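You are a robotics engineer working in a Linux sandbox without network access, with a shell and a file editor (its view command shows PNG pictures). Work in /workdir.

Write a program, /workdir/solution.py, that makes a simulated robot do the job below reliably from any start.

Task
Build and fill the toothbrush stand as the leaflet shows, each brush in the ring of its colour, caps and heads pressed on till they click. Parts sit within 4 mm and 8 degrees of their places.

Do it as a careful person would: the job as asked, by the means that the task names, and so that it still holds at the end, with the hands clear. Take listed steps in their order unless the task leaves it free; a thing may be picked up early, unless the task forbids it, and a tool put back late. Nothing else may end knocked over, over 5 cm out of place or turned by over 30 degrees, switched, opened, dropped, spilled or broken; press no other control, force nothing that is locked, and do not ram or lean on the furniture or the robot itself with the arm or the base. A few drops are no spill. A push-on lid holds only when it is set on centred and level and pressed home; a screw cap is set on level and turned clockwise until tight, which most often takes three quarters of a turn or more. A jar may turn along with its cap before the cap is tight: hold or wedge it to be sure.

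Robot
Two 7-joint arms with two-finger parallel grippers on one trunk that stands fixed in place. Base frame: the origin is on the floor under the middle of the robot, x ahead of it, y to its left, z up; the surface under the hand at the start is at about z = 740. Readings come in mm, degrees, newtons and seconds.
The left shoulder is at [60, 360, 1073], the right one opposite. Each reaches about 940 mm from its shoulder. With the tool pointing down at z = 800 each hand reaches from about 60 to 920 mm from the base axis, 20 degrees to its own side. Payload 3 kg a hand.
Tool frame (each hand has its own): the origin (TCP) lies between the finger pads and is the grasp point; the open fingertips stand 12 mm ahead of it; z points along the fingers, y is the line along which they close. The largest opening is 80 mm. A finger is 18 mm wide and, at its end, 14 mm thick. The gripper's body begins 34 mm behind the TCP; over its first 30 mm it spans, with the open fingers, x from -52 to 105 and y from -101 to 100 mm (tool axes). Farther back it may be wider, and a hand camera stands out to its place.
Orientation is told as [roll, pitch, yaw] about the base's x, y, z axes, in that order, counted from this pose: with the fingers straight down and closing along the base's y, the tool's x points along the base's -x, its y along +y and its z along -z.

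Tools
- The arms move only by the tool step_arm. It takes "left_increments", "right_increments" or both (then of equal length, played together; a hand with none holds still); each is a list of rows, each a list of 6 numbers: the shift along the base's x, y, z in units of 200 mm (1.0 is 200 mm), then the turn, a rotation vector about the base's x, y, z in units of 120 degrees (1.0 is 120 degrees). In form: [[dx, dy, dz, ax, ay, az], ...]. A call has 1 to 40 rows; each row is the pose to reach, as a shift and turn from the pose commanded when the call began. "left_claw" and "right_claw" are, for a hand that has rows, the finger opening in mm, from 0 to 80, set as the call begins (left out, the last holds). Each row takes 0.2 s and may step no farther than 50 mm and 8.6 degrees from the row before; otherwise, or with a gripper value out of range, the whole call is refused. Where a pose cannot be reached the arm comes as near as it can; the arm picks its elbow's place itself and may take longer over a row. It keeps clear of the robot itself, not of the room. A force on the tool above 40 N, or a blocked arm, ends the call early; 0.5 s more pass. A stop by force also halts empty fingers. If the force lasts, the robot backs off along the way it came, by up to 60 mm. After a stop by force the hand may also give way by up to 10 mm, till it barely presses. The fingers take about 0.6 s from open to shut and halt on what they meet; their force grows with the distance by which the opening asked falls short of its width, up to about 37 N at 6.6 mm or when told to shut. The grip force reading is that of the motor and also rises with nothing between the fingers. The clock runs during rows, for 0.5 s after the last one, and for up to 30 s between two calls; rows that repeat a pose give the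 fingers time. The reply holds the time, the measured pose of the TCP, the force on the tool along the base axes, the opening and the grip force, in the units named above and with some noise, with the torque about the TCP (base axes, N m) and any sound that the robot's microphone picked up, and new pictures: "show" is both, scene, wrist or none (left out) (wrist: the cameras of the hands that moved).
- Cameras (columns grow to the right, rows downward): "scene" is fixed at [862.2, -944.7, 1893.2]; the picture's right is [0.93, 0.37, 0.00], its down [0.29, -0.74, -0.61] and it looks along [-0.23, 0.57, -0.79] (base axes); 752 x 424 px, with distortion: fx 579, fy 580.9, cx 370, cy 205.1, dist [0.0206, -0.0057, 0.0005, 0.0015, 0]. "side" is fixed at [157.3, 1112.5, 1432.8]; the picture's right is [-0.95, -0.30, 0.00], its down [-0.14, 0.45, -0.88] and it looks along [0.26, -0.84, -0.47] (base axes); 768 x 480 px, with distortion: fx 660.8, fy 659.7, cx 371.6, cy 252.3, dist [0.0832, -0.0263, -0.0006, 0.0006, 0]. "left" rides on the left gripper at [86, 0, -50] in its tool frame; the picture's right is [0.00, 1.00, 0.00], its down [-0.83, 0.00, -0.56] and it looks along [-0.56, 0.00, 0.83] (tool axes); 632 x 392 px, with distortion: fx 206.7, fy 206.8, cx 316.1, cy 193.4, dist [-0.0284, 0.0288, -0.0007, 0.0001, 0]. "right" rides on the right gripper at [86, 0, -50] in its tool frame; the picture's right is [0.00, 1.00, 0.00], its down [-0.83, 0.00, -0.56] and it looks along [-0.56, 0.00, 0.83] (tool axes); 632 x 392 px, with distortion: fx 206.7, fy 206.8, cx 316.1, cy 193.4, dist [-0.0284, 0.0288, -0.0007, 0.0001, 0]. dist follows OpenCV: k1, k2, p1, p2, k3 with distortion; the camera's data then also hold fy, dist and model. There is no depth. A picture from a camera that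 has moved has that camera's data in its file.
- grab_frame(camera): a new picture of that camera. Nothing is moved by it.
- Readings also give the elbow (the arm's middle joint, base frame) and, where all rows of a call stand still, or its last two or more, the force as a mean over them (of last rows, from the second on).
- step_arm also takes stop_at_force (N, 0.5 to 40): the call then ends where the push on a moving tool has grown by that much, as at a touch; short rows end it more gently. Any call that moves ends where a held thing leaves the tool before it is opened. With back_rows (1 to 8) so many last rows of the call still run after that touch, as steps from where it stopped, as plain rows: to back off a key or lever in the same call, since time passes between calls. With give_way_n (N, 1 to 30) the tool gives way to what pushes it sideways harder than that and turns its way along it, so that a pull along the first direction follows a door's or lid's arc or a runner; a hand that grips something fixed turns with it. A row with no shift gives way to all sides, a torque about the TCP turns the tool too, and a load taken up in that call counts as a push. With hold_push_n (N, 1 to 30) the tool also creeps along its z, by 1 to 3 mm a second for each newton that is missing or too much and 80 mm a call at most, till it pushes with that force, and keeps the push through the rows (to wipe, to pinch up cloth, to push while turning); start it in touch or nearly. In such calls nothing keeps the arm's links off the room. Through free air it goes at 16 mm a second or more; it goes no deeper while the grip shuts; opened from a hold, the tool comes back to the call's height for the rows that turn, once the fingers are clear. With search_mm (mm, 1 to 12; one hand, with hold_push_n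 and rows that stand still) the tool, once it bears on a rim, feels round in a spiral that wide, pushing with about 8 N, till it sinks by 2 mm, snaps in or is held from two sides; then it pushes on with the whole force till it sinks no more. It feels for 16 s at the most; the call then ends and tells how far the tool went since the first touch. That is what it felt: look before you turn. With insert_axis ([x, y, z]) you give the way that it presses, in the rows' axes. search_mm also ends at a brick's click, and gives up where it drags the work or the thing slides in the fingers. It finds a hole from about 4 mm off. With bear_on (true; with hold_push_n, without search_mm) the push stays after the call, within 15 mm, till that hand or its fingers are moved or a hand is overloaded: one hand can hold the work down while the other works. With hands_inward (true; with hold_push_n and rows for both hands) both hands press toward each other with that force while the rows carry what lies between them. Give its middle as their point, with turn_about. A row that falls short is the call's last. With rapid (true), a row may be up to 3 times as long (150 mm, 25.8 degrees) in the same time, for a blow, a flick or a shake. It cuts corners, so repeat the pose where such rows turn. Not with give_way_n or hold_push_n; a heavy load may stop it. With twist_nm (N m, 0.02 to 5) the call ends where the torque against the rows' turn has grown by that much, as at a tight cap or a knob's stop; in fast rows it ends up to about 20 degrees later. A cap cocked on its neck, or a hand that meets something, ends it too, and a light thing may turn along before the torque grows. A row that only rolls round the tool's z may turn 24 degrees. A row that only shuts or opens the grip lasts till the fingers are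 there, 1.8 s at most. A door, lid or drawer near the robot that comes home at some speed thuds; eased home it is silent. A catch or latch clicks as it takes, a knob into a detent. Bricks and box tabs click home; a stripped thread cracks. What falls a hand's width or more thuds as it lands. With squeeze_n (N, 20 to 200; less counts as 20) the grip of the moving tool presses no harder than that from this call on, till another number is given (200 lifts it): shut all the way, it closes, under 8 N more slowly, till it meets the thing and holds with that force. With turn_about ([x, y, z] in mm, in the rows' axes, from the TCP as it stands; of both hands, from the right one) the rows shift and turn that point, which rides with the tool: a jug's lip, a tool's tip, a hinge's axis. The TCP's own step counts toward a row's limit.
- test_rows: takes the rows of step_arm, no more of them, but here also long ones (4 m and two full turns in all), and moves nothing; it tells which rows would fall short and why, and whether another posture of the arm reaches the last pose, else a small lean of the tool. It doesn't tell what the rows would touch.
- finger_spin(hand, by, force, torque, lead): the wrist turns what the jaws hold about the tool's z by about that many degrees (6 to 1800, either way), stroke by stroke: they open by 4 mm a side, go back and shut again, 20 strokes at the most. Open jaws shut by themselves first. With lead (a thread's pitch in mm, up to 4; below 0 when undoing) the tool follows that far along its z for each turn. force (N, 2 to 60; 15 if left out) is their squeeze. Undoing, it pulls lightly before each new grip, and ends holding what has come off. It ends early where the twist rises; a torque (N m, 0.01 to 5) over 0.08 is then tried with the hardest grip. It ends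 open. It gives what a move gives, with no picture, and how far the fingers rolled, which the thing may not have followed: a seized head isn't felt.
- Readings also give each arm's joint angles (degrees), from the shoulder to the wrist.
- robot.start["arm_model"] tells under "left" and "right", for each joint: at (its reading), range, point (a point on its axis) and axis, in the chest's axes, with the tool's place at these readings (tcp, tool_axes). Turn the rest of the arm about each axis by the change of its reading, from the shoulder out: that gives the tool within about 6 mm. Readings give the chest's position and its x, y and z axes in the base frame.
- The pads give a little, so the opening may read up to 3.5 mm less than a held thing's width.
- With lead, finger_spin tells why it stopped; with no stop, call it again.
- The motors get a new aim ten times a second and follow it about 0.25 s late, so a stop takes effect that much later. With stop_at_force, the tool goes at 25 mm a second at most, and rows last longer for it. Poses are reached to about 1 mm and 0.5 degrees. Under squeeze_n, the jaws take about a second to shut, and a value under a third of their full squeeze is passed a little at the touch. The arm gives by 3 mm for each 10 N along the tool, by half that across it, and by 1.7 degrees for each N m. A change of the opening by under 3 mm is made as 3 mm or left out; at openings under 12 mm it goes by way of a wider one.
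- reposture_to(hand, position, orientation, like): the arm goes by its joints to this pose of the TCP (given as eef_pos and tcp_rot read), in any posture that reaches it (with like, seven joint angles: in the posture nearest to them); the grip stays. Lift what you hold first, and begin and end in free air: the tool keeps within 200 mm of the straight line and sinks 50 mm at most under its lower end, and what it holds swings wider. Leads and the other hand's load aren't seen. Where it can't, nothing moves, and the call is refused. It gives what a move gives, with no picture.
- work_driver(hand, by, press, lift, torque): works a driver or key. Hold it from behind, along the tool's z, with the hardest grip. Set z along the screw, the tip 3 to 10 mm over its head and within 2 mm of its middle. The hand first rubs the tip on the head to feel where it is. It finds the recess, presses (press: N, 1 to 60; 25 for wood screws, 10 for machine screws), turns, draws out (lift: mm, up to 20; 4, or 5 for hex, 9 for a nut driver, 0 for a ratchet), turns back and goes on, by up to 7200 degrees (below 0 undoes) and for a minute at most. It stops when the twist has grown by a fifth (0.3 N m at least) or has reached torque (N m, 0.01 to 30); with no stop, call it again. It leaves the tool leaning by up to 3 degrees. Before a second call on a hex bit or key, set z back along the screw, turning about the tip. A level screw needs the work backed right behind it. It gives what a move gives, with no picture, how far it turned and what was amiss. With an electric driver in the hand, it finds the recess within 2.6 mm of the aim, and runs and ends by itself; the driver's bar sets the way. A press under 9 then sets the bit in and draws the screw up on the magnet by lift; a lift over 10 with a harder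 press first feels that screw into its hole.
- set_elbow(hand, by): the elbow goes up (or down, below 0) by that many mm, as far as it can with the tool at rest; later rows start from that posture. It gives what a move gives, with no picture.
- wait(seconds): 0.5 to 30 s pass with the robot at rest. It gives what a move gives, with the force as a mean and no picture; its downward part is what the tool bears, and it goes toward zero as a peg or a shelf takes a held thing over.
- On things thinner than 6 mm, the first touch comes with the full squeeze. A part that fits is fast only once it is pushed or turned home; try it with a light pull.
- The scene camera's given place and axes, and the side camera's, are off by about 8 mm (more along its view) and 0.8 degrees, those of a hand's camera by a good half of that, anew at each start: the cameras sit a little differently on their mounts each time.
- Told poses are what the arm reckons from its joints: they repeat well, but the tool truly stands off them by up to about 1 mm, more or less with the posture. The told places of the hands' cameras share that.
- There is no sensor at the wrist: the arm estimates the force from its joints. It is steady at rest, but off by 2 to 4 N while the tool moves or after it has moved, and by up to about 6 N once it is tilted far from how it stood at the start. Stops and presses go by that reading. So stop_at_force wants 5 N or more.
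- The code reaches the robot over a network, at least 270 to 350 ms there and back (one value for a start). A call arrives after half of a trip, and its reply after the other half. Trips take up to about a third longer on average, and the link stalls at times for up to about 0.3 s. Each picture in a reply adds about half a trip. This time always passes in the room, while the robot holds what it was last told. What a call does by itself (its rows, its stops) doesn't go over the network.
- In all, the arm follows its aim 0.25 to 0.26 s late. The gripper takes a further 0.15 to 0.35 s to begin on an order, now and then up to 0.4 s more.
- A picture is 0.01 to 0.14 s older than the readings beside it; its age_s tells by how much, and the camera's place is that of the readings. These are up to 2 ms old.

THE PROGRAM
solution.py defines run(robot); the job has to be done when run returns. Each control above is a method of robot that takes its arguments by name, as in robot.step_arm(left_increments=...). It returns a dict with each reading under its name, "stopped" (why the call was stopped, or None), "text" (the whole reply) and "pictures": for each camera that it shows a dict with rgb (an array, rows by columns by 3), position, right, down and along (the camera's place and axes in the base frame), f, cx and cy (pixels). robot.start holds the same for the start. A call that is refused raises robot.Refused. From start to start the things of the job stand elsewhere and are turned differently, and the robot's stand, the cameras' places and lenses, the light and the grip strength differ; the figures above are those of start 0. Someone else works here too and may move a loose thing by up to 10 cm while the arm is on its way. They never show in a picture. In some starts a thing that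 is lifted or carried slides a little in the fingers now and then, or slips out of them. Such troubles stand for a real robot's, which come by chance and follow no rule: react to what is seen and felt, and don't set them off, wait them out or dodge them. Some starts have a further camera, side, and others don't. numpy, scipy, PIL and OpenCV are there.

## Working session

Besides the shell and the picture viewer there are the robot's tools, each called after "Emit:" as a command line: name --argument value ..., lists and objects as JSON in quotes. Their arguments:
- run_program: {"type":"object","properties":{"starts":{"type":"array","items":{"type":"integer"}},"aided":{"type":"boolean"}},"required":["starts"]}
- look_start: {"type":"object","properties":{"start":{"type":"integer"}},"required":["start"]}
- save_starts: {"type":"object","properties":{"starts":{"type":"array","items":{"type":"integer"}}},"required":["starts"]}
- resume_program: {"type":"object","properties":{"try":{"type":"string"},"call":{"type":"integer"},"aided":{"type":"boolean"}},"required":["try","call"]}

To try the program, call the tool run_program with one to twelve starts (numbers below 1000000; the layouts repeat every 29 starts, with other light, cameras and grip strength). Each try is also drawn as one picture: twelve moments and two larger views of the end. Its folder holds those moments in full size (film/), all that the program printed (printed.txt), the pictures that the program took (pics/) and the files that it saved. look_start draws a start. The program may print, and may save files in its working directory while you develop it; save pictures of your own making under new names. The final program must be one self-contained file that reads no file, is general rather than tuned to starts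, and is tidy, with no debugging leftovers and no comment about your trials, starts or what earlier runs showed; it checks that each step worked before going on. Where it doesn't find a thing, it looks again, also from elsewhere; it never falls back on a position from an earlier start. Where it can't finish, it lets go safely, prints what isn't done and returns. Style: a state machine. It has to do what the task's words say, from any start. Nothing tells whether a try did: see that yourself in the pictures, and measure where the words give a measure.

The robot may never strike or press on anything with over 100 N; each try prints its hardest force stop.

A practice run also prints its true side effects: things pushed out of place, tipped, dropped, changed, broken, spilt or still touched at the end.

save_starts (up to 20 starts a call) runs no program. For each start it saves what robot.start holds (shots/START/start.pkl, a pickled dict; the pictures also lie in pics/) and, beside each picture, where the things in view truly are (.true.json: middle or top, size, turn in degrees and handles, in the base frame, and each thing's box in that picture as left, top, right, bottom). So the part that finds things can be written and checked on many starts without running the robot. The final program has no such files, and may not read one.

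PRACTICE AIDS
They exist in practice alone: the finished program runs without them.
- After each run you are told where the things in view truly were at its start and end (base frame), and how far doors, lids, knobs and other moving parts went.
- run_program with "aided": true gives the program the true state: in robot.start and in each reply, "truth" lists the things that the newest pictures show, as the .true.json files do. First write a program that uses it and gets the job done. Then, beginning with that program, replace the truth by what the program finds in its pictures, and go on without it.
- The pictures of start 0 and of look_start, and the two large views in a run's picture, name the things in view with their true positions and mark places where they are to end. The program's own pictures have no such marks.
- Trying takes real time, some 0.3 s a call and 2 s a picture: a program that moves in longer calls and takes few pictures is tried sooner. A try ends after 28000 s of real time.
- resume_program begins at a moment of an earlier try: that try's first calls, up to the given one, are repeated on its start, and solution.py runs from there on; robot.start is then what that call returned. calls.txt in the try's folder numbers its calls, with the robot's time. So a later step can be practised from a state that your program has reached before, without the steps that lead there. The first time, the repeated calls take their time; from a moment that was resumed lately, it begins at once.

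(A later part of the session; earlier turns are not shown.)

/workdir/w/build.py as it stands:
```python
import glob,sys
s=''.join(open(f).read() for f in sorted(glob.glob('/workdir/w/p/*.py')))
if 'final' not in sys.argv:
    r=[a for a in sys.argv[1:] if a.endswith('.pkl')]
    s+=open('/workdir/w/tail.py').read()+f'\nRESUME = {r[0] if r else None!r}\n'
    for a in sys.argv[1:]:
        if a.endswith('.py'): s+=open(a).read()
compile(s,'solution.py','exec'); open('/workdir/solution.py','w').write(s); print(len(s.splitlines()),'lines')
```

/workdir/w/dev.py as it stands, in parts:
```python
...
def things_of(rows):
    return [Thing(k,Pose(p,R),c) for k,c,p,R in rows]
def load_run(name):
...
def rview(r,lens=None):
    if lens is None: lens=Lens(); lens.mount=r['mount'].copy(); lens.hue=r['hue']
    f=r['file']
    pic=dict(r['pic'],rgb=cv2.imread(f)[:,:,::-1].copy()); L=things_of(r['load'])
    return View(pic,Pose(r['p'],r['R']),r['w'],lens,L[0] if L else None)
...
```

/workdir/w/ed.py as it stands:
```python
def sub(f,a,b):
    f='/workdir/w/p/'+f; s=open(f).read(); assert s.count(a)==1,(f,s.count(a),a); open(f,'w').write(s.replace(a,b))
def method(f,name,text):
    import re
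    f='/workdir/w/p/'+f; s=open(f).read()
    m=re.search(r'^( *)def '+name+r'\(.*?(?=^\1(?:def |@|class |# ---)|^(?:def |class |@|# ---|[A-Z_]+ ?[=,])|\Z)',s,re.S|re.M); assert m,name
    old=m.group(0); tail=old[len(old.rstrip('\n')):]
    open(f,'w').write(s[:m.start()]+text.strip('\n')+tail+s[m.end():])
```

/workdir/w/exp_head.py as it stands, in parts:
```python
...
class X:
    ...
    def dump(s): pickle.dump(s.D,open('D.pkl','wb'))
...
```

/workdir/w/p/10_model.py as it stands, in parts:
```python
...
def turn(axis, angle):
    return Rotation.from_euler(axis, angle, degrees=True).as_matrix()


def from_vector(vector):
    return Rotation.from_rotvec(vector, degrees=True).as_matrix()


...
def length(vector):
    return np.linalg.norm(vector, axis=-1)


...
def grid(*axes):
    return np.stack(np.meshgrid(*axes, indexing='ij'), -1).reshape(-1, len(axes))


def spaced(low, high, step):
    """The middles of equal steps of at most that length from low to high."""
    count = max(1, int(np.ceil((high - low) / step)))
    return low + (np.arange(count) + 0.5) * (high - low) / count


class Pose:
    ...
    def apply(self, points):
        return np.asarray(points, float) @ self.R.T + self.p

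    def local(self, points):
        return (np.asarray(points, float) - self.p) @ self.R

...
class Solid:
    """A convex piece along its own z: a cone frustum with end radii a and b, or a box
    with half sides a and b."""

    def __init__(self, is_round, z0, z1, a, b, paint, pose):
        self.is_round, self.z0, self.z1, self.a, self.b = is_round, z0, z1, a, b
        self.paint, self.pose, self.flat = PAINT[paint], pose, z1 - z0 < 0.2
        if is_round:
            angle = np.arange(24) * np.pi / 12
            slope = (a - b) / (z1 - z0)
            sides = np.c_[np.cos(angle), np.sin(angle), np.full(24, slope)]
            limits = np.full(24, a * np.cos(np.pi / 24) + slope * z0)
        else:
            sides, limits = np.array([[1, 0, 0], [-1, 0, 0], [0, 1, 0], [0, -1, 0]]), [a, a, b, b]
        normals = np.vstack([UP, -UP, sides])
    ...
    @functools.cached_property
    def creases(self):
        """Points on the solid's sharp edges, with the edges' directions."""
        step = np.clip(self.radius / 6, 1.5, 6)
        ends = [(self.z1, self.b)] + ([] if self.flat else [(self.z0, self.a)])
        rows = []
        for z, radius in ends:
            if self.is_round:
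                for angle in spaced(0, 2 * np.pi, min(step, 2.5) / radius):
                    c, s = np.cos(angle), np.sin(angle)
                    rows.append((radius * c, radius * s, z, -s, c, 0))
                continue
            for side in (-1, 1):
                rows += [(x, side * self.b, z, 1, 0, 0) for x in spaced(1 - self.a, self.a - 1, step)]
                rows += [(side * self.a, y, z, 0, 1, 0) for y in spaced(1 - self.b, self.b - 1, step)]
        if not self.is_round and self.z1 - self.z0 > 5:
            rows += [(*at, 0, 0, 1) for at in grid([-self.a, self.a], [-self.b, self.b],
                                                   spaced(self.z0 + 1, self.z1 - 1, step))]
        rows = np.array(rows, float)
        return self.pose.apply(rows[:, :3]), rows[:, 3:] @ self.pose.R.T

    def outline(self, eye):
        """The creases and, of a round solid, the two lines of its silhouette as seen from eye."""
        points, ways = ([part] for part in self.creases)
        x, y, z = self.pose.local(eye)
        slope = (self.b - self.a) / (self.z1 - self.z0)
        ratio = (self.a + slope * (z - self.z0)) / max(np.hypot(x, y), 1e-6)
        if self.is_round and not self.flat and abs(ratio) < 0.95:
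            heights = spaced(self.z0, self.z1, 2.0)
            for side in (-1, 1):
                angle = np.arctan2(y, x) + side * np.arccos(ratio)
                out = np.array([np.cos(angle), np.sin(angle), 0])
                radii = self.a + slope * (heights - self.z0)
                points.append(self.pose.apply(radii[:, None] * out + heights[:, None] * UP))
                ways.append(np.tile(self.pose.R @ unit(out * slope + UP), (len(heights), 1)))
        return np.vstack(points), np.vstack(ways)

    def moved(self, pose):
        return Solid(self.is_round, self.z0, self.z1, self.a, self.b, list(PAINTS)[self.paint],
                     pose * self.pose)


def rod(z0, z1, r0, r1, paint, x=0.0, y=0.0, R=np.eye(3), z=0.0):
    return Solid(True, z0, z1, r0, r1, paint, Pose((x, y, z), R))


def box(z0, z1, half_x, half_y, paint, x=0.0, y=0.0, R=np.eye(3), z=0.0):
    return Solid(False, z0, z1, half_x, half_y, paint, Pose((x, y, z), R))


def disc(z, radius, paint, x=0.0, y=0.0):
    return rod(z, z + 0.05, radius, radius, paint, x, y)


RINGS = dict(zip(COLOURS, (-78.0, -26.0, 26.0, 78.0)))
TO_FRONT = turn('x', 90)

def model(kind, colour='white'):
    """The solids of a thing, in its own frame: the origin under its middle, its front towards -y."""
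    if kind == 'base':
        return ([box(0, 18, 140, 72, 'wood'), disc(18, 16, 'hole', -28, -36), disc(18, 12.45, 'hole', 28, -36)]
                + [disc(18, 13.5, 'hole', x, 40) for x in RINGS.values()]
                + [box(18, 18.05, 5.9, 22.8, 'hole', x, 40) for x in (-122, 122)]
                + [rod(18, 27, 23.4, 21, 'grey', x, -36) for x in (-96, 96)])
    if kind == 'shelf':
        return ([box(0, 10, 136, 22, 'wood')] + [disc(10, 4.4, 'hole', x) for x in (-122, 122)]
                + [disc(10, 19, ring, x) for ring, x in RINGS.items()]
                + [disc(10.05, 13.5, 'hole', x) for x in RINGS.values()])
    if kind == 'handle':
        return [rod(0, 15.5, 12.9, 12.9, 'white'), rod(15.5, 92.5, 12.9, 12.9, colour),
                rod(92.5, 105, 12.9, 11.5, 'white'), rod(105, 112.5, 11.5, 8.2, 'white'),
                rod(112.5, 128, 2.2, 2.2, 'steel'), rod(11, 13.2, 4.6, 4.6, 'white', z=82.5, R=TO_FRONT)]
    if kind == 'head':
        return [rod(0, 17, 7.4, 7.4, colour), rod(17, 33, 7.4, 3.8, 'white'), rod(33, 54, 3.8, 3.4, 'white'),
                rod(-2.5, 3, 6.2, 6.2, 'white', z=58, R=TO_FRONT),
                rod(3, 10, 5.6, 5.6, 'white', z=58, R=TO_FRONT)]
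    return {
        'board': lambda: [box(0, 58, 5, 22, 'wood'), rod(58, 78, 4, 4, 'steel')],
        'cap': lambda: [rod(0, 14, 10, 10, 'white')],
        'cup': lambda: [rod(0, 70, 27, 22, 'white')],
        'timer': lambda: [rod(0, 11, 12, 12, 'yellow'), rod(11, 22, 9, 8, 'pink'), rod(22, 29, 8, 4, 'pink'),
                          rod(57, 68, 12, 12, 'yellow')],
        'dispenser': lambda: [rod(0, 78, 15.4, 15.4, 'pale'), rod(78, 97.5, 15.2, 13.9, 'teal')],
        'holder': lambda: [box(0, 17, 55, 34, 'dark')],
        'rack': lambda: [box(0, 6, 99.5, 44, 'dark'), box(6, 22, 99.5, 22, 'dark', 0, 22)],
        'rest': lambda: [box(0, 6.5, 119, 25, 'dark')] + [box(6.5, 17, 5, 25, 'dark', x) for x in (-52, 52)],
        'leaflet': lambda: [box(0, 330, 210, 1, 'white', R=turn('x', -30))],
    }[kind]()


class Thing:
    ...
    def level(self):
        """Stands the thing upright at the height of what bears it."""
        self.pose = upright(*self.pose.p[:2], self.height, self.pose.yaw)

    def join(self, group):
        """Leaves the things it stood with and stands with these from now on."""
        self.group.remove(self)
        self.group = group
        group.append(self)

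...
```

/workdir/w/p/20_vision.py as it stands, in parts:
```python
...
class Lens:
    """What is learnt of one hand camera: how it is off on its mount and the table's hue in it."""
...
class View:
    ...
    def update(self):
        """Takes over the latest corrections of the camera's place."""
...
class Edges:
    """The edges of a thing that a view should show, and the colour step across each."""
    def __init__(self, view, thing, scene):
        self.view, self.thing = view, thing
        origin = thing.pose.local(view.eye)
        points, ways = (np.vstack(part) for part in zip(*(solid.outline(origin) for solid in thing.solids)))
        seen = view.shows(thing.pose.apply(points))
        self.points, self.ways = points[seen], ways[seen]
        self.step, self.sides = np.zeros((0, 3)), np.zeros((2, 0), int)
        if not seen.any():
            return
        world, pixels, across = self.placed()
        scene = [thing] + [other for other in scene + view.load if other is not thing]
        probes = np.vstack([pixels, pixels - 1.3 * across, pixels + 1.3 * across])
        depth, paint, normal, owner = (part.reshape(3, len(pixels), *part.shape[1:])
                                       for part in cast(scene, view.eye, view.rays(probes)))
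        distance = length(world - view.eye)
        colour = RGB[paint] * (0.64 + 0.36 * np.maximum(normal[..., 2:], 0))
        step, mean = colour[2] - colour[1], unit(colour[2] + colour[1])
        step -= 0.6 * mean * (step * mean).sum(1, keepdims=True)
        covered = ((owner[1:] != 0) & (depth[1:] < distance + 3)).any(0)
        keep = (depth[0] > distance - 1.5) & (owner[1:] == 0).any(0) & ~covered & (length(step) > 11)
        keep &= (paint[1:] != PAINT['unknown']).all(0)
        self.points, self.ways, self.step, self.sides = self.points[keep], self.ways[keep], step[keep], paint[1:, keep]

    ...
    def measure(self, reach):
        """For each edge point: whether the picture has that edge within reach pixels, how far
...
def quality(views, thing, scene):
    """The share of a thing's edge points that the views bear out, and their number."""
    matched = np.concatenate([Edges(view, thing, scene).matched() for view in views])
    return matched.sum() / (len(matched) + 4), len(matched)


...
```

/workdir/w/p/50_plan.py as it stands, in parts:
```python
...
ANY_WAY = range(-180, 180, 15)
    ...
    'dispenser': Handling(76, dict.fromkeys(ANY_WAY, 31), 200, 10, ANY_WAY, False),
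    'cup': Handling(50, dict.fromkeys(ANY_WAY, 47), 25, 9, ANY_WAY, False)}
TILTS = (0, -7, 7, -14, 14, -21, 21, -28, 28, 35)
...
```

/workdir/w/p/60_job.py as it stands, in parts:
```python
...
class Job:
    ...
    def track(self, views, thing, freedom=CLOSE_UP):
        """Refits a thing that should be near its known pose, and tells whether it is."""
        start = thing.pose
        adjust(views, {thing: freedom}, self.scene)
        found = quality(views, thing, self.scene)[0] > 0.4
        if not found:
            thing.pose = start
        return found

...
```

View /workdir/w/a.png

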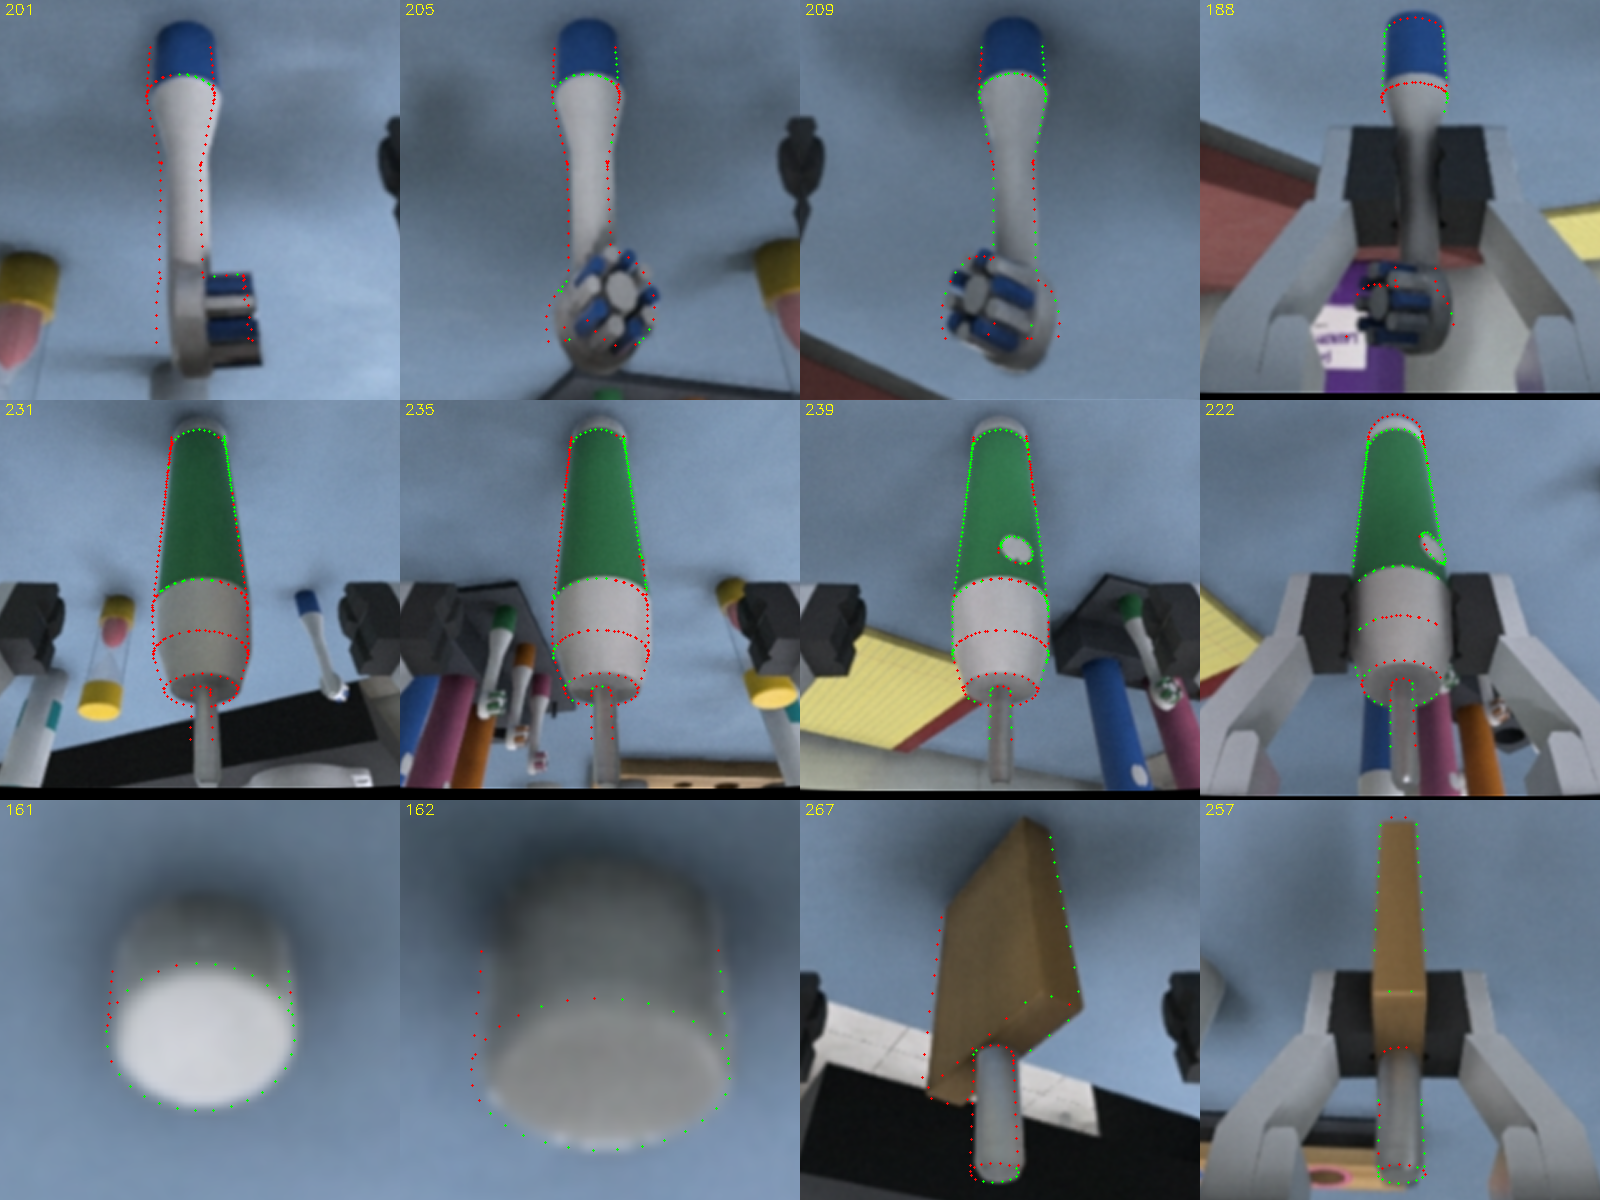

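```bash
cd /workdir/w; python3 - <<'E'
from ed import *
f='10_model.py'
sub(f,'''    with half sides a and b."""

    def __init__(self, is_round, z0, z1, a, b, paint, pose):
        self.is_round, self.z0, self.z1, self.a, self.b = is_round, z0, z1, a, b
''','''    with half sides a and b. soft tells how far rounding draws in the edges at its two ends."""

    def __init__(self, is_round, z0, z1, a, b, paint, pose, soft):
        self.is_round, self.z0, self.z1, self.a, self.b, self.soft = is_round, z0, z1, a, b, soft
''')
method(f,'creases','''
    def creases(self):
        """Points on the solid's edges, the edges' directions, and the shifts that rounding gives them."""
        step = np.clip(self.radius / 6, 1.5, 6)
        ends = [(self.z1, self.b, self.soft[1], -1)] + ([] if self.flat else [(self.z0, self.a, self.soft[0], 1)])
        rows = []
        for z, radius, soft, inward in ends:
            if self.is_round:
                for angle in spaced(0, 2 * np.pi, min(step, 2.5) / radius):
                    c, s = np.cos(angle), np.sin(angle)
                    rows.append((radius * c, radius * s, z, -s, c, 0, -soft * c, -soft * s, soft * inward))
                continue
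            for side in (-1, 1):
                rows += [(x, side * self.b, z, 1, 0, 0, 0, -soft * side, soft * inward)
                         for x in spaced(1 - self.a, self.a - 1, step)]
                rows += [(side * self.a, y, z, 0, 1, 0, -soft * side, 0, soft * inward)
                         for y in spaced(1 - self.b, self.b - 1, step)]
        if not self.is_round and self.z1 - self.z0 > 5:
            rows += [(x * self.a, y * self.b, z, 0, 0, 1, -x * self.soft[1], -y * self.soft[1], 0)
                     for x, y, z in grid([-1, 1], [-1, 1], spaced(self.z0 + 1, self.z1 - 1, step))]
        points, ways, shifts = np.split(np.array(rows, float), 3, 1)
        return self.pose.apply(points), ways @ self.pose.R.T, shifts @ self.pose.R.T
''')
sub(f,"points, ways = ([part] for part in self.creases)","points, ways, shifts = ([part] for part in self.creases)")
sub(f,"""(len(heights), 1)))
        return np.vstack(points), np.vstack(ways)""","""(len(heights), 1)))
                shifts.append(np.zeros((len(heights), 3)))
        return np.vstack(points), np.vstack(ways), np.vstack(shifts)""")
sub(f,"                     pose * self.pose)","                     pose * self.pose, self.soft)")
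sub(f,"""z=0.0):
    return Solid(True, z0, z1, r0, r1, paint, Pose((x, y, z), R))""","""z=0.0, soft=(0, 0)):
    return Solid(True, z0, z1, r0, r1, paint, Pose((x, y, z), R), soft)""")
sub(f,"""z=0.0):
    return Solid(False, z0, z1, half_x, half_y, paint, Pose((x, y, z), R))""","""z=0.0, soft=(0, 0)):
    return Solid(False, z0, z1, half_x, half_y, paint, Pose((x, y, z), R), soft)""")
f='20_vision.py'
sub(f,"        points, ways = (np.vstack(part)","        points, ways, shifts = (np.vstack(part)")
sub(f,"        self.points, self.ways, self.step, self.sides = self.points[keep], self.ways[keep], step[keep], paint[1:, keep]",
"        self.points, self.ways = (points + shifts)[seen][keep], self.ways[keep]\n        self.step, self.sides = step[keep], paint[1:, keep]")
E
cat > t11.py <<'E'
from dev import *
from scipy.spatial import cKDTree
import os
def M(f): return f
F={
'holder':lambda c,a=55,b=34,h=17,s=.3:[box(0,h,a,b,'dark',soft=(s,s))],
'rack':lambda c,a=99.5,b=44,h=6,h2=22,b2=22,y2=22,s=.3:[box(0,h,a,b,'dark',soft=(s,s)),box(h,h2,a,b2,'dark',0,y2,soft=(0,s))],
'rest':lambda c,a=119,b=25,h=6.5,w=5,x=52,s=.3:[box(0,h,a,b,'dark',soft=(s,s))]+[box(h,17,w,b,'dark',k*x,soft=(0,s)) for k in(-1,1)],
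'shelf':lambda c,ro=19,ri=13.5,rp=4.4,s=.2,zr=10:[box(0,10,136,22,'wood',soft=(s,s))]+[disc(10,rp,'hole',x) for x in(-122,122)]+[disc(zr+.0,ro,k,x) for k,x in RINGS.items()]+[disc(zr+.05,ri,'hole',x) for x in RINGS.values()],
'board':lambda c,h=58,r=4,s=.2,s2=.3:[box(0,h,5,22,'wood',soft=(s,s)),rod(h,78,r,r,'steel',soft=(0,s2))],
'cap':lambda c,r0=10,r1=10,s0=.3,s1=.3:[rod(0,14,r0,r1,'white',soft=(s0,s1))],
'cup':lambda c,r0=27,r1=22,s0=.3,s1=.3:[rod(0,70,r0,r1,'white',soft=(s0,s1))],
'timer':lambda c,z1=11,z2=57,r=12,s=.4,s1=.2,ra=8,rb=8,rc=3.5,za=22,zb=30:[rod(0,z1,r,r,'yellow',soft=(s,s1)),rod(z1,za,ra,rb,'pink'),rod(za,zb,rb,rc,'pink'),rod(z2,68,r,r,'yellow',soft=(s1,s))],
'dispenser':lambda c,z1=78,z2=97.5,r=15.4,r2=15.2,r3=13.9,s=.4,s1=.4:[rod(0,z1,r,r,'pale',soft=(s,0)),rod(z1,z2,r2,r3,'teal',soft=(0,s1))],
'handle':lambda c,r0=12.9,r=12.9,r1=12.9,z0=15.5,z1=92.5,z2=105,r2=11.5,z3=112.5,r3=8.2,rs=2.2,zb=82.5,rb=4.6,yb=13.2,s=.4,s1=.2:[rod(0,z0,r0,r0,'white',soft=(s,0)),rod(z0,z1,r,r1,c),rod(z1,z2,r1,r2,'white'),rod(z2,z3,r2,r3,'white',soft=(0,s1)),rod(z3,128,rs,rs,'steel'),rod(11,yb,rb,rb,'white',z=zb,R=TO_FRONT)],
'head':lambda c,r0=7.4,r=7.4,z1=17,z2=33,r2=3.8,r3=3.4,zd=58,rd=6.2,yd=2.5,ye=3,yb=10,rb=5.6,s=.3,s1=.3:[rod(0,z1,r0,r,c,soft=(s,0)),rod(z1,z2,r,r2,'white'),rod(z2,54,r2,r3,'white'),rod(-yd,ye,rd,rd,'white',z=zd,R=TO_FRONT,soft=(s1,0)),rod(ye,yb,rb,rb,'unknown',z=zd,R=TO_FRONT)],
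'base':lambda c,r1=16,r2=12.45,r3=13.5,sa=5.9,sb=22.8,rb=23.4,rb2=21,zb=27,s=.3,s1=.3:[box(0,18,140,72,'wood',soft=(s,s)),disc(18,r1,'hole',-28,-36),disc(18,r2,'hole',28,-36)]+[disc(18,r3,'hole',x,40) for x in RINGS.values()]+[box(18,18.05,sa,sb,'hole',x,40) for x in(-122,122)]+[rod(18,zb,rb,rb2,'grey',x,-36,soft=(0,s1)) for x in(-96,96)],
}
X={k:np.array(f.__defaults__,float) for k,f in F.items()}; X0={k:x.copy() for k,x in X.items()}
N=0
def alloc(n):
    global N; N+=n; return np.arange(N-n,N)
SI={k:alloc(len(x)) for k,x in X.items()}; sp=[np.full(len(x),1.0) for x in X.values()]
V=[]; L={}; I=[]
for run in ('013_start101','013_start103'):
    R=load_run(run); last=max(R); mounts={r['hand']:r for r in R.values()}; inst=[]
    first=[r for r in R.values() if r['state']=='approach'][0]
    for r in R.values():
        if not (r['state'] in('refine','approach','carry','align') or r['state'].startswith('orbit')): continue
        if (run,r['hand']) not in L:
            l=Lens(); l.mount=mounts[r['hand']]['mount'].copy(); l.hue=r['hue']; l.ix=alloc(6); sp.append([1,1,1,.2,.2,.2]); L[run,r['hand']]=l
        v=rview(r,L[run,r['hand']]); v.ix=alloc(3); sp.append([.4]*3); v.scene=[]; v.n=r['n']; v.run=run
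        for t in things_of((first if r['state']=='refine' else r)['scene']):
            m=[u for u in inst if u.kind==t.kind and length(u.pose.p-t.pose.p)<6]
            if not m:
                t.height=min((740,745,746,757),key=lambda z:abs(z-t.pose.p[2])); t.level(); inst.append(t); m=[t]; t.ix=alloc(6); sp.append([5,5,.3 if t.height>741 else .02,.01,.01,5])
            v.scene.append(m[0])
        for t in v.load: t.ix=alloc(6); sp.append([.5,.5,.4,.3,.3,1]); inst.append(t)
        V.append(v)
    I+=inst
sp=np.concatenate(sp); total=np.zeros(N)
def pts(k,x,o): return np.vstack([(lambda a:a[0]+a[2])(s.outline(o)) for s in F[k]('pink',*x)])
for it,reach in enumerate((5,3,3,2,2,1.5)):
    for t in I:
        if t.kind in F: t.solids=F[t.kind](t.colour,*X[t.kind])
    sol={k:[F[k]('pink',*(X[k]+1e-4*e)) for e in np.vstack([np.zeros(len(X[k])),np.eye(len(X[k]))])] for k in F}
    B=[]
    for v in V:
        for t in v.scene+v.load:
            if t.kind not in F or length(t.centre-v.eye)>260+t.radius/2: continue
            e=Edges(v,t,v.scene)
            if len(e.points)<5: continue
            fo,g,w,rate=e.measure(reach); o=t.pose.local(v.eye)
            P=[np.vstack([(lambda a:a[0]+a[2])(s.outline(o)) for s in S]) for S in sol[t.kind]]
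            ix=cKDTree(P[0]).query(e.points)[1]
            Js=np.array([(((p[ix]-P[0][ix])/1e-4)@t.pose.R.T*rate).sum(1) if len(p)==len(P[0]) else 0*g for p in P[1:]]).T
            J=np.hstack([Js,rate,np.radians(np.cross(w-t.pose.p,rate)),-rate@v.camera.R,-np.radians(np.cross(w-v.eye,rate))@v.camera.R,-rate])
            B.append((np.r_[SI[t.kind],t.ix,v.lens.ix,v.ix],J[fo],g[fo],t.kind,(~fo).sum()))
    ch=np.zeros(N)
    for sc in reach*np.array([.5,.35,.25,.2,.2]):
        A=np.diag(sp**-2.); b=-total*sp**-2.
        for c,J,g,_,_ in B:
            w=1/(1+((g-J@ch[c])/sc)**2)/(.5+sc)**2*.3
            A[np.ix_(c,c)]+=J.T@(J*w[:,None]); b[c]+=J.T@(g*w)
        ch=np.linalg.solve(A,b)
    total+=ch
    for k in X: X[k]+=ch[SI[k]]
    for t in I: t.pose=Pose(t.pose.p+ch[t.ix[:3]],from_vector(ch[t.ix[3:]])@t.pose.R)
    for l in L.values(): l.mount=l.mount+ch[l.ix]
    for v in V: v.offset=v.offset+ch[v.ix]; v.update()
    print(it,{k:round(float(np.median(np.abs(np.concatenate([g-J@ch[c] for c,J,g,kk,_ in B if kk==k])))),2) for k in F},flush=True)
sd=np.sqrt(np.diag(np.linalg.inv(A)))
for k in F: print(k,' '.join(f'{n}={x:.2f}({s:.2f})' for n,x,s in zip(F[k].__code__.co_varnames[1:],X[k],sd[SI[k]])))
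for k,l in L.items(): print(k,l.mount,total[l.ix])
print('offsets',np.std([v.offset for v in V],0))
for v in V:
    for t in v.load: print(v.run[-3:],v.n,t.kind,total[t.ix[:3]]@v.tool.R,total[t.ix[3:]]@v.tool.R)
pickle.dump(X,open('shapes.pkl','wb'))
E
time python3 t11.py
```

```text
0 {'holder': 0.18, 'rack': 0.35, 'rest': 0.44, 'shelf': 0.17, 'board': 0.3, 'cap': 0.28, 'cup': 0.46, 'timer': 0.66, 'dispenser': 0.79, 'handle': 0.28, 'head': 0.2, 'base': 0.16}
1 {'holder': 0.15, 'rack': 0.31, 'rest': 0.38, 'shelf': 0.17, 'board': 0.29, 'cap': 0.27, 'cup': 0.44, 'timer': 0.37, 'dispenser': 0.49, 'handle': 0.27, 'head': 0.18, 'base': 0.16}
2 {'holder': 0.14, 'rack': 0.33, 'rest': 0.37, 'shelf': 0.17, 'board': 0.29, 'cap': 0.28, 'cup': 0.45, 'timer': 0.34, 'dispenser': 0.5, 'handle': 0.27, 'head': 0.18, 'base': 0.16}
3 {'holder': 0.13, 'rack': 0.31, 'rest': 0.37, 'shelf': 0.17, 'board': 0.27, 'cap': 0.26, 'cup': 0.43, 'timer': 0.33, 'dispenser': 0.46, 'handle': 0.24, 'head': 0.17, 'base': 0.15}
4 {'holder': 0.13, 'rack': 0.3, 'rest': 0.33, 'shelf': 0.17, 'board': 0.28, 'cap': 0.26, 'cup': 0.43, 'timer': 0.3, 'dispenser': 0.46, 'handle': 0.26, 'head': 0.17, 'base': 0.15}
5 {'holder': 0.12, 'rack': 0.3, 'rest': 0.36, 'shelf': 0.17, 'board': 0.27, 'cap': 0.26, 'cup': 0.43, 'timer': 0.3, 'dispenser': 0.45, 'handle': 0.25, 'head': 0.17, 'base': 0.15}
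holder a=55.00(1.00) b=34.00(1.00) h=16.98(0.30) s=0.13(0.11)
rack a=99.59(0.27) b=43.76(0.50) h=5.67(0.30) h2=24.91(0.43) b2=22.00(1.00) y2=22.16(0.52) s=-0.16(0.24)
rest a=119.35(0.80) b=25.00(1.00) h=6.07(0.83) w=5.00(1.00) x=52.00(1.00) s=0.30(0.59)
shelf ro=19.01(0.05) ri=13.68(0.06) rp=4.57(0.12) s=0.08(0.03) zr=10.21(0.05)
board h=57.97(0.12) r=4.14(0.04) s=0.23(0.04) s2=0.40(0.08)
cap r0=8.98(0.25) r1=10.14(0.10) s0=0.30(1.00) s1=0.46(0.09)
cup r0=26.09(0.10) r1=22.34(0.05) s0=-0.04(0.46) s1=0.54(0.05)
timer z1=16.10(0.09) z2=56.91(0.13) r=11.72(0.03) s=0.13(0.04) s1=-0.18(0.06) ra=8.27(0.07) rb=8.29(0.06) rc=5.66(0.06) za=22.81(0.18) zb=28.63(0.10)
dispenser z1=78.00(1.00) z2=97.68(0.12) r=14.72(0.04) r2=14.96(0.05) r3=14.40(0.07) s=0.96(0.48) s1=0.43(0.09)
handle r0=12.57(0.16) r=12.66(0.05) r1=12.82(0.04) z0=14.17(0.33) z1=92.13(0.09) z2=103.84(0.11) r2=11.82(0.05) z3=112.49(0.12) r3=8.16(0.09) rs=2.33(0.05) zb=82.35(0.13) rb=4.54(0.05) yb=12.68(0.10) s=0.75(0.83) s1=0.04(0.09)
head r0=7.35(0.06) r=7.59(0.02) z1=17.36(0.09) z2=30.51(0.17) r2=4.23(0.03) r3=3.48(0.07) zd=57.33(0.10) rd=6.53(0.06) yd=1.36(0.12) ye=3.51(0.12) yb=9.99(0.99) rb=5.32(0.52) s=0.13(0.20) s1=0.00(0.07)
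base r1=16.00(0.06) r2=12.48(0.06) r3=13.53(0.03) sa=6.01(0.06) sb=22.91(0.12) rb=23.64(0.05) rb2=21.66(0.16) zb=27.99(0.17) s=-0.07(0.03) s1=0.81(0.16)
('013_start101', 'right') [ 0.09  4.66 -6.46  0.11 -0.07 -0.17] [-0.45  0.06 -0.29  0.01  0.05 -0.01]
('013_start101', 'left') [-0.83  1.76  1.75  0.47 -0.09 -0.48] [-0.41 -0.15  0.17 -0.01  0.05 -0.  ]
('013_start103', 'right') [-0.48 -0.12  3.09  0.17 -0.36  0.16] [-0.37  0.16 -0.2   0.05  0.04 -0.05]
('013_start103', 'left') [-0.67 -1.27 -6.91  0.01 -0.27  0.17] [-0.27 -0.21 -0.06  0.01  0.02 -0.  ]
offsets [0.11 0.13 0.12]
101 56 timer [-0.22 -0.33 -0.16] [-0.03  0.08  0.  ]
101 57 timer [-0.33 -0.11 -0.26] [-0.02  0.14 -0.01]
101 90 dispenser [-0.18 -0.07 -0.19] [-0.03  0.11 -0.  ]
101 91 dispenser [ 0.24 -0.01  0.24] [-0.   -0.11  0.  ]
101 126 cup [ 0.18 -0.25  0.11] [-0.07 -0.09 -0.01]
101 127 cup [-0.07 -0.03 -0.07] [-0.01  0.07 -0.  ]
101 161 cap [ 0.01 -0.02  0.  ] [-0.   -0.01  0.  ]
101 162 cap [-0.    0.02 -0.02] [ 0.   -0.01 -0.  ]
103 43 timer [-0.09 -0.22 -0.1 ] [-0.01  0.01 -0.  ]
103 44 timer [ 0.09 -0.11  0.05] [-0.01 -0.03 -0.  ]
103 78 dispenser [0.1  0.01 0.01] [-0.03 -0.1  -0.  ]
103 79 dispenser [ 0.05 -0.17 -0.06] [-0.09 -0.08 -0.  ]
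103 151 cap [ 0.07 -0.04  0.07] [-0.01 -0.01  0.  ]
103 152 cap [ 0.   -0.02 -0.02] [-0.   -0.01  0.  ]
103 188 head [0.02 0.07 0.04] [-0. -0.  0.]
103 189 head [-0.09  0.07 -0.01] [ 0.02  0.   -0.01]
103 222 handle [-0.04 -0.37 -0.13] [0.12 0.09 0.11]
103 223 handle [-0.03 -0.39 -0.08] [0.07 0.04 0.07]
103 257 board [-0.01 -0.17 -0.05] [-0.08 -0.01 -0.01]
103 258 board [-0.04 -0.15 -0.04] [-0.1  -0.01  0.21]
real	0m29.462s
user	0m29.522s
sys	0m0.699s
```

```bash
cd /workdir/w; python3 - <<'E'
from ed import *
f='10_model.py'
method(f,'model','''
def model(kind, colour='white'):
    """The solids of a thing, in its own frame: the origin under its middle, its front towards -y."""
    if kind == 'base':
        return ([box(0, 18, 140, 72, 'wood'), disc(18, 16, 'hole', -28, -36), disc(18, 12.5, 'hole', 28, -36)]
                + [disc(18, 13.5, 'hole', x, 40) for x in RINGS.values()]
                + [box(18, 18.05, 6, 22.9, 'hole', x, 40) for x in (-122, 122)]
                + [rod(18, 27.8, 23.6, 21.7, 'grey', x, -36, soft=(0, 0.7)) for x in (-96, 96)])
    if kind == 'shelf':
        return ([box(0, 10, 136, 22, 'wood', soft=(0.1, 0.1))] + [disc(10, 4.6, 'hole', x) for x in (-122, 122)]
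                + [disc(10.2, 19, ring, x) for ring, x in RINGS.items()]
                + [disc(10.25, 13.7, 'hole', x) for x in RINGS.values()])
    if kind == 'handle':
        return [rod(0, 14.2, 12.6, 12.6, 'white', soft=(0.6, 0)), rod(14.2, 92.1, 12.7, 12.8, colour),
                rod(92.1, 103.8, 12.8, 11.8, 'white'), rod(103.8, 112.5, 11.8, 8.2, 'white'),
                rod(112.5, 128, 2.3, 2.3, 'steel'), rod(11, 12.9, 4.55, 4.55, 'white', z=82.3, R=TO_FRONT)]
    if kind == 'head':
        return [rod(0, 17.4, 7.35, 7.6, colour, soft=(0.15, 0)), rod(17.4, 30.5, 7.6, 4.2, 'white'),
                rod(30.5, 54, 4.2, 3.5, 'white'), rod(-1.4, 3.5, 6.5, 6.5, 'white', z=57.3, R=TO_FRONT),
                rod(3.5, 10.4, 5.4, 5.4, 'unknown', z=57.3, R=TO_FRONT)]
    return {
        'board': lambda: [box(0, 58, 5, 22, 'wood', soft=(0.2, 0.2)), rod(58, 78, 4.1, 4.1, 'steel', soft=(0, 0.4))],
        'cap': lambda: [rod(0, 14, 9.3, 10.1, 'white', soft=(0.2, 0.45))],
        'cup': lambda: [rod(0, 70, 26.2, 22.3, 'white', soft=(0, 0.55))],
        'timer': lambda: [rod(0, 16.1, 11.8, 11.8, 'yellow', soft=(0.2, 0)), rod(16.1, 22.8, 8.3, 8.3, 'pink'),
                          rod(22.8, 28.6, 8.3, 5.7, 'pink'), rod(56.9, 68, 11.8, 11.8, 'yellow', soft=(0, 0.2))],
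        'dispenser': lambda: [rod(0, 78, 14.8, 14.8, 'pale', soft=(0.7, 0)), rod(78, 97.7, 15, 14.4, 'teal', soft=(0, 0.45))],
        'holder': lambda: [box(0, 17, 55, 34, 'dark')],
        'rack': lambda: [box(0, 6, 99.5, 44, 'dark'), box(6, 25, 99.5, 22, 'dark', 0, 22)],
        'rest': lambda: [box(0, 6.2, 119, 25, 'dark')] + [box(6.2, 17, 5, 25, 'dark', x) for x in (-52, 52)],
        'leaflet': lambda: [box(0, 330, 210, 1, 'white', R=turn('x', -30))],
    }[kind]()
''')
sub('60_job.py','''        found = quality(views, thing, self.scene)[0] > 0.4
''','''        share, count = quality(views, thing, self.scene)
        found = share > 0.4 or count < 12
''')
sub('50_plan.py',"dict.fromkeys(ANY_WAY, 47), 25, 9","dict.fromkeys(ANY_WAY, 47), 200, 9")
E
python3 build.py
```

```text
1583 lines
```

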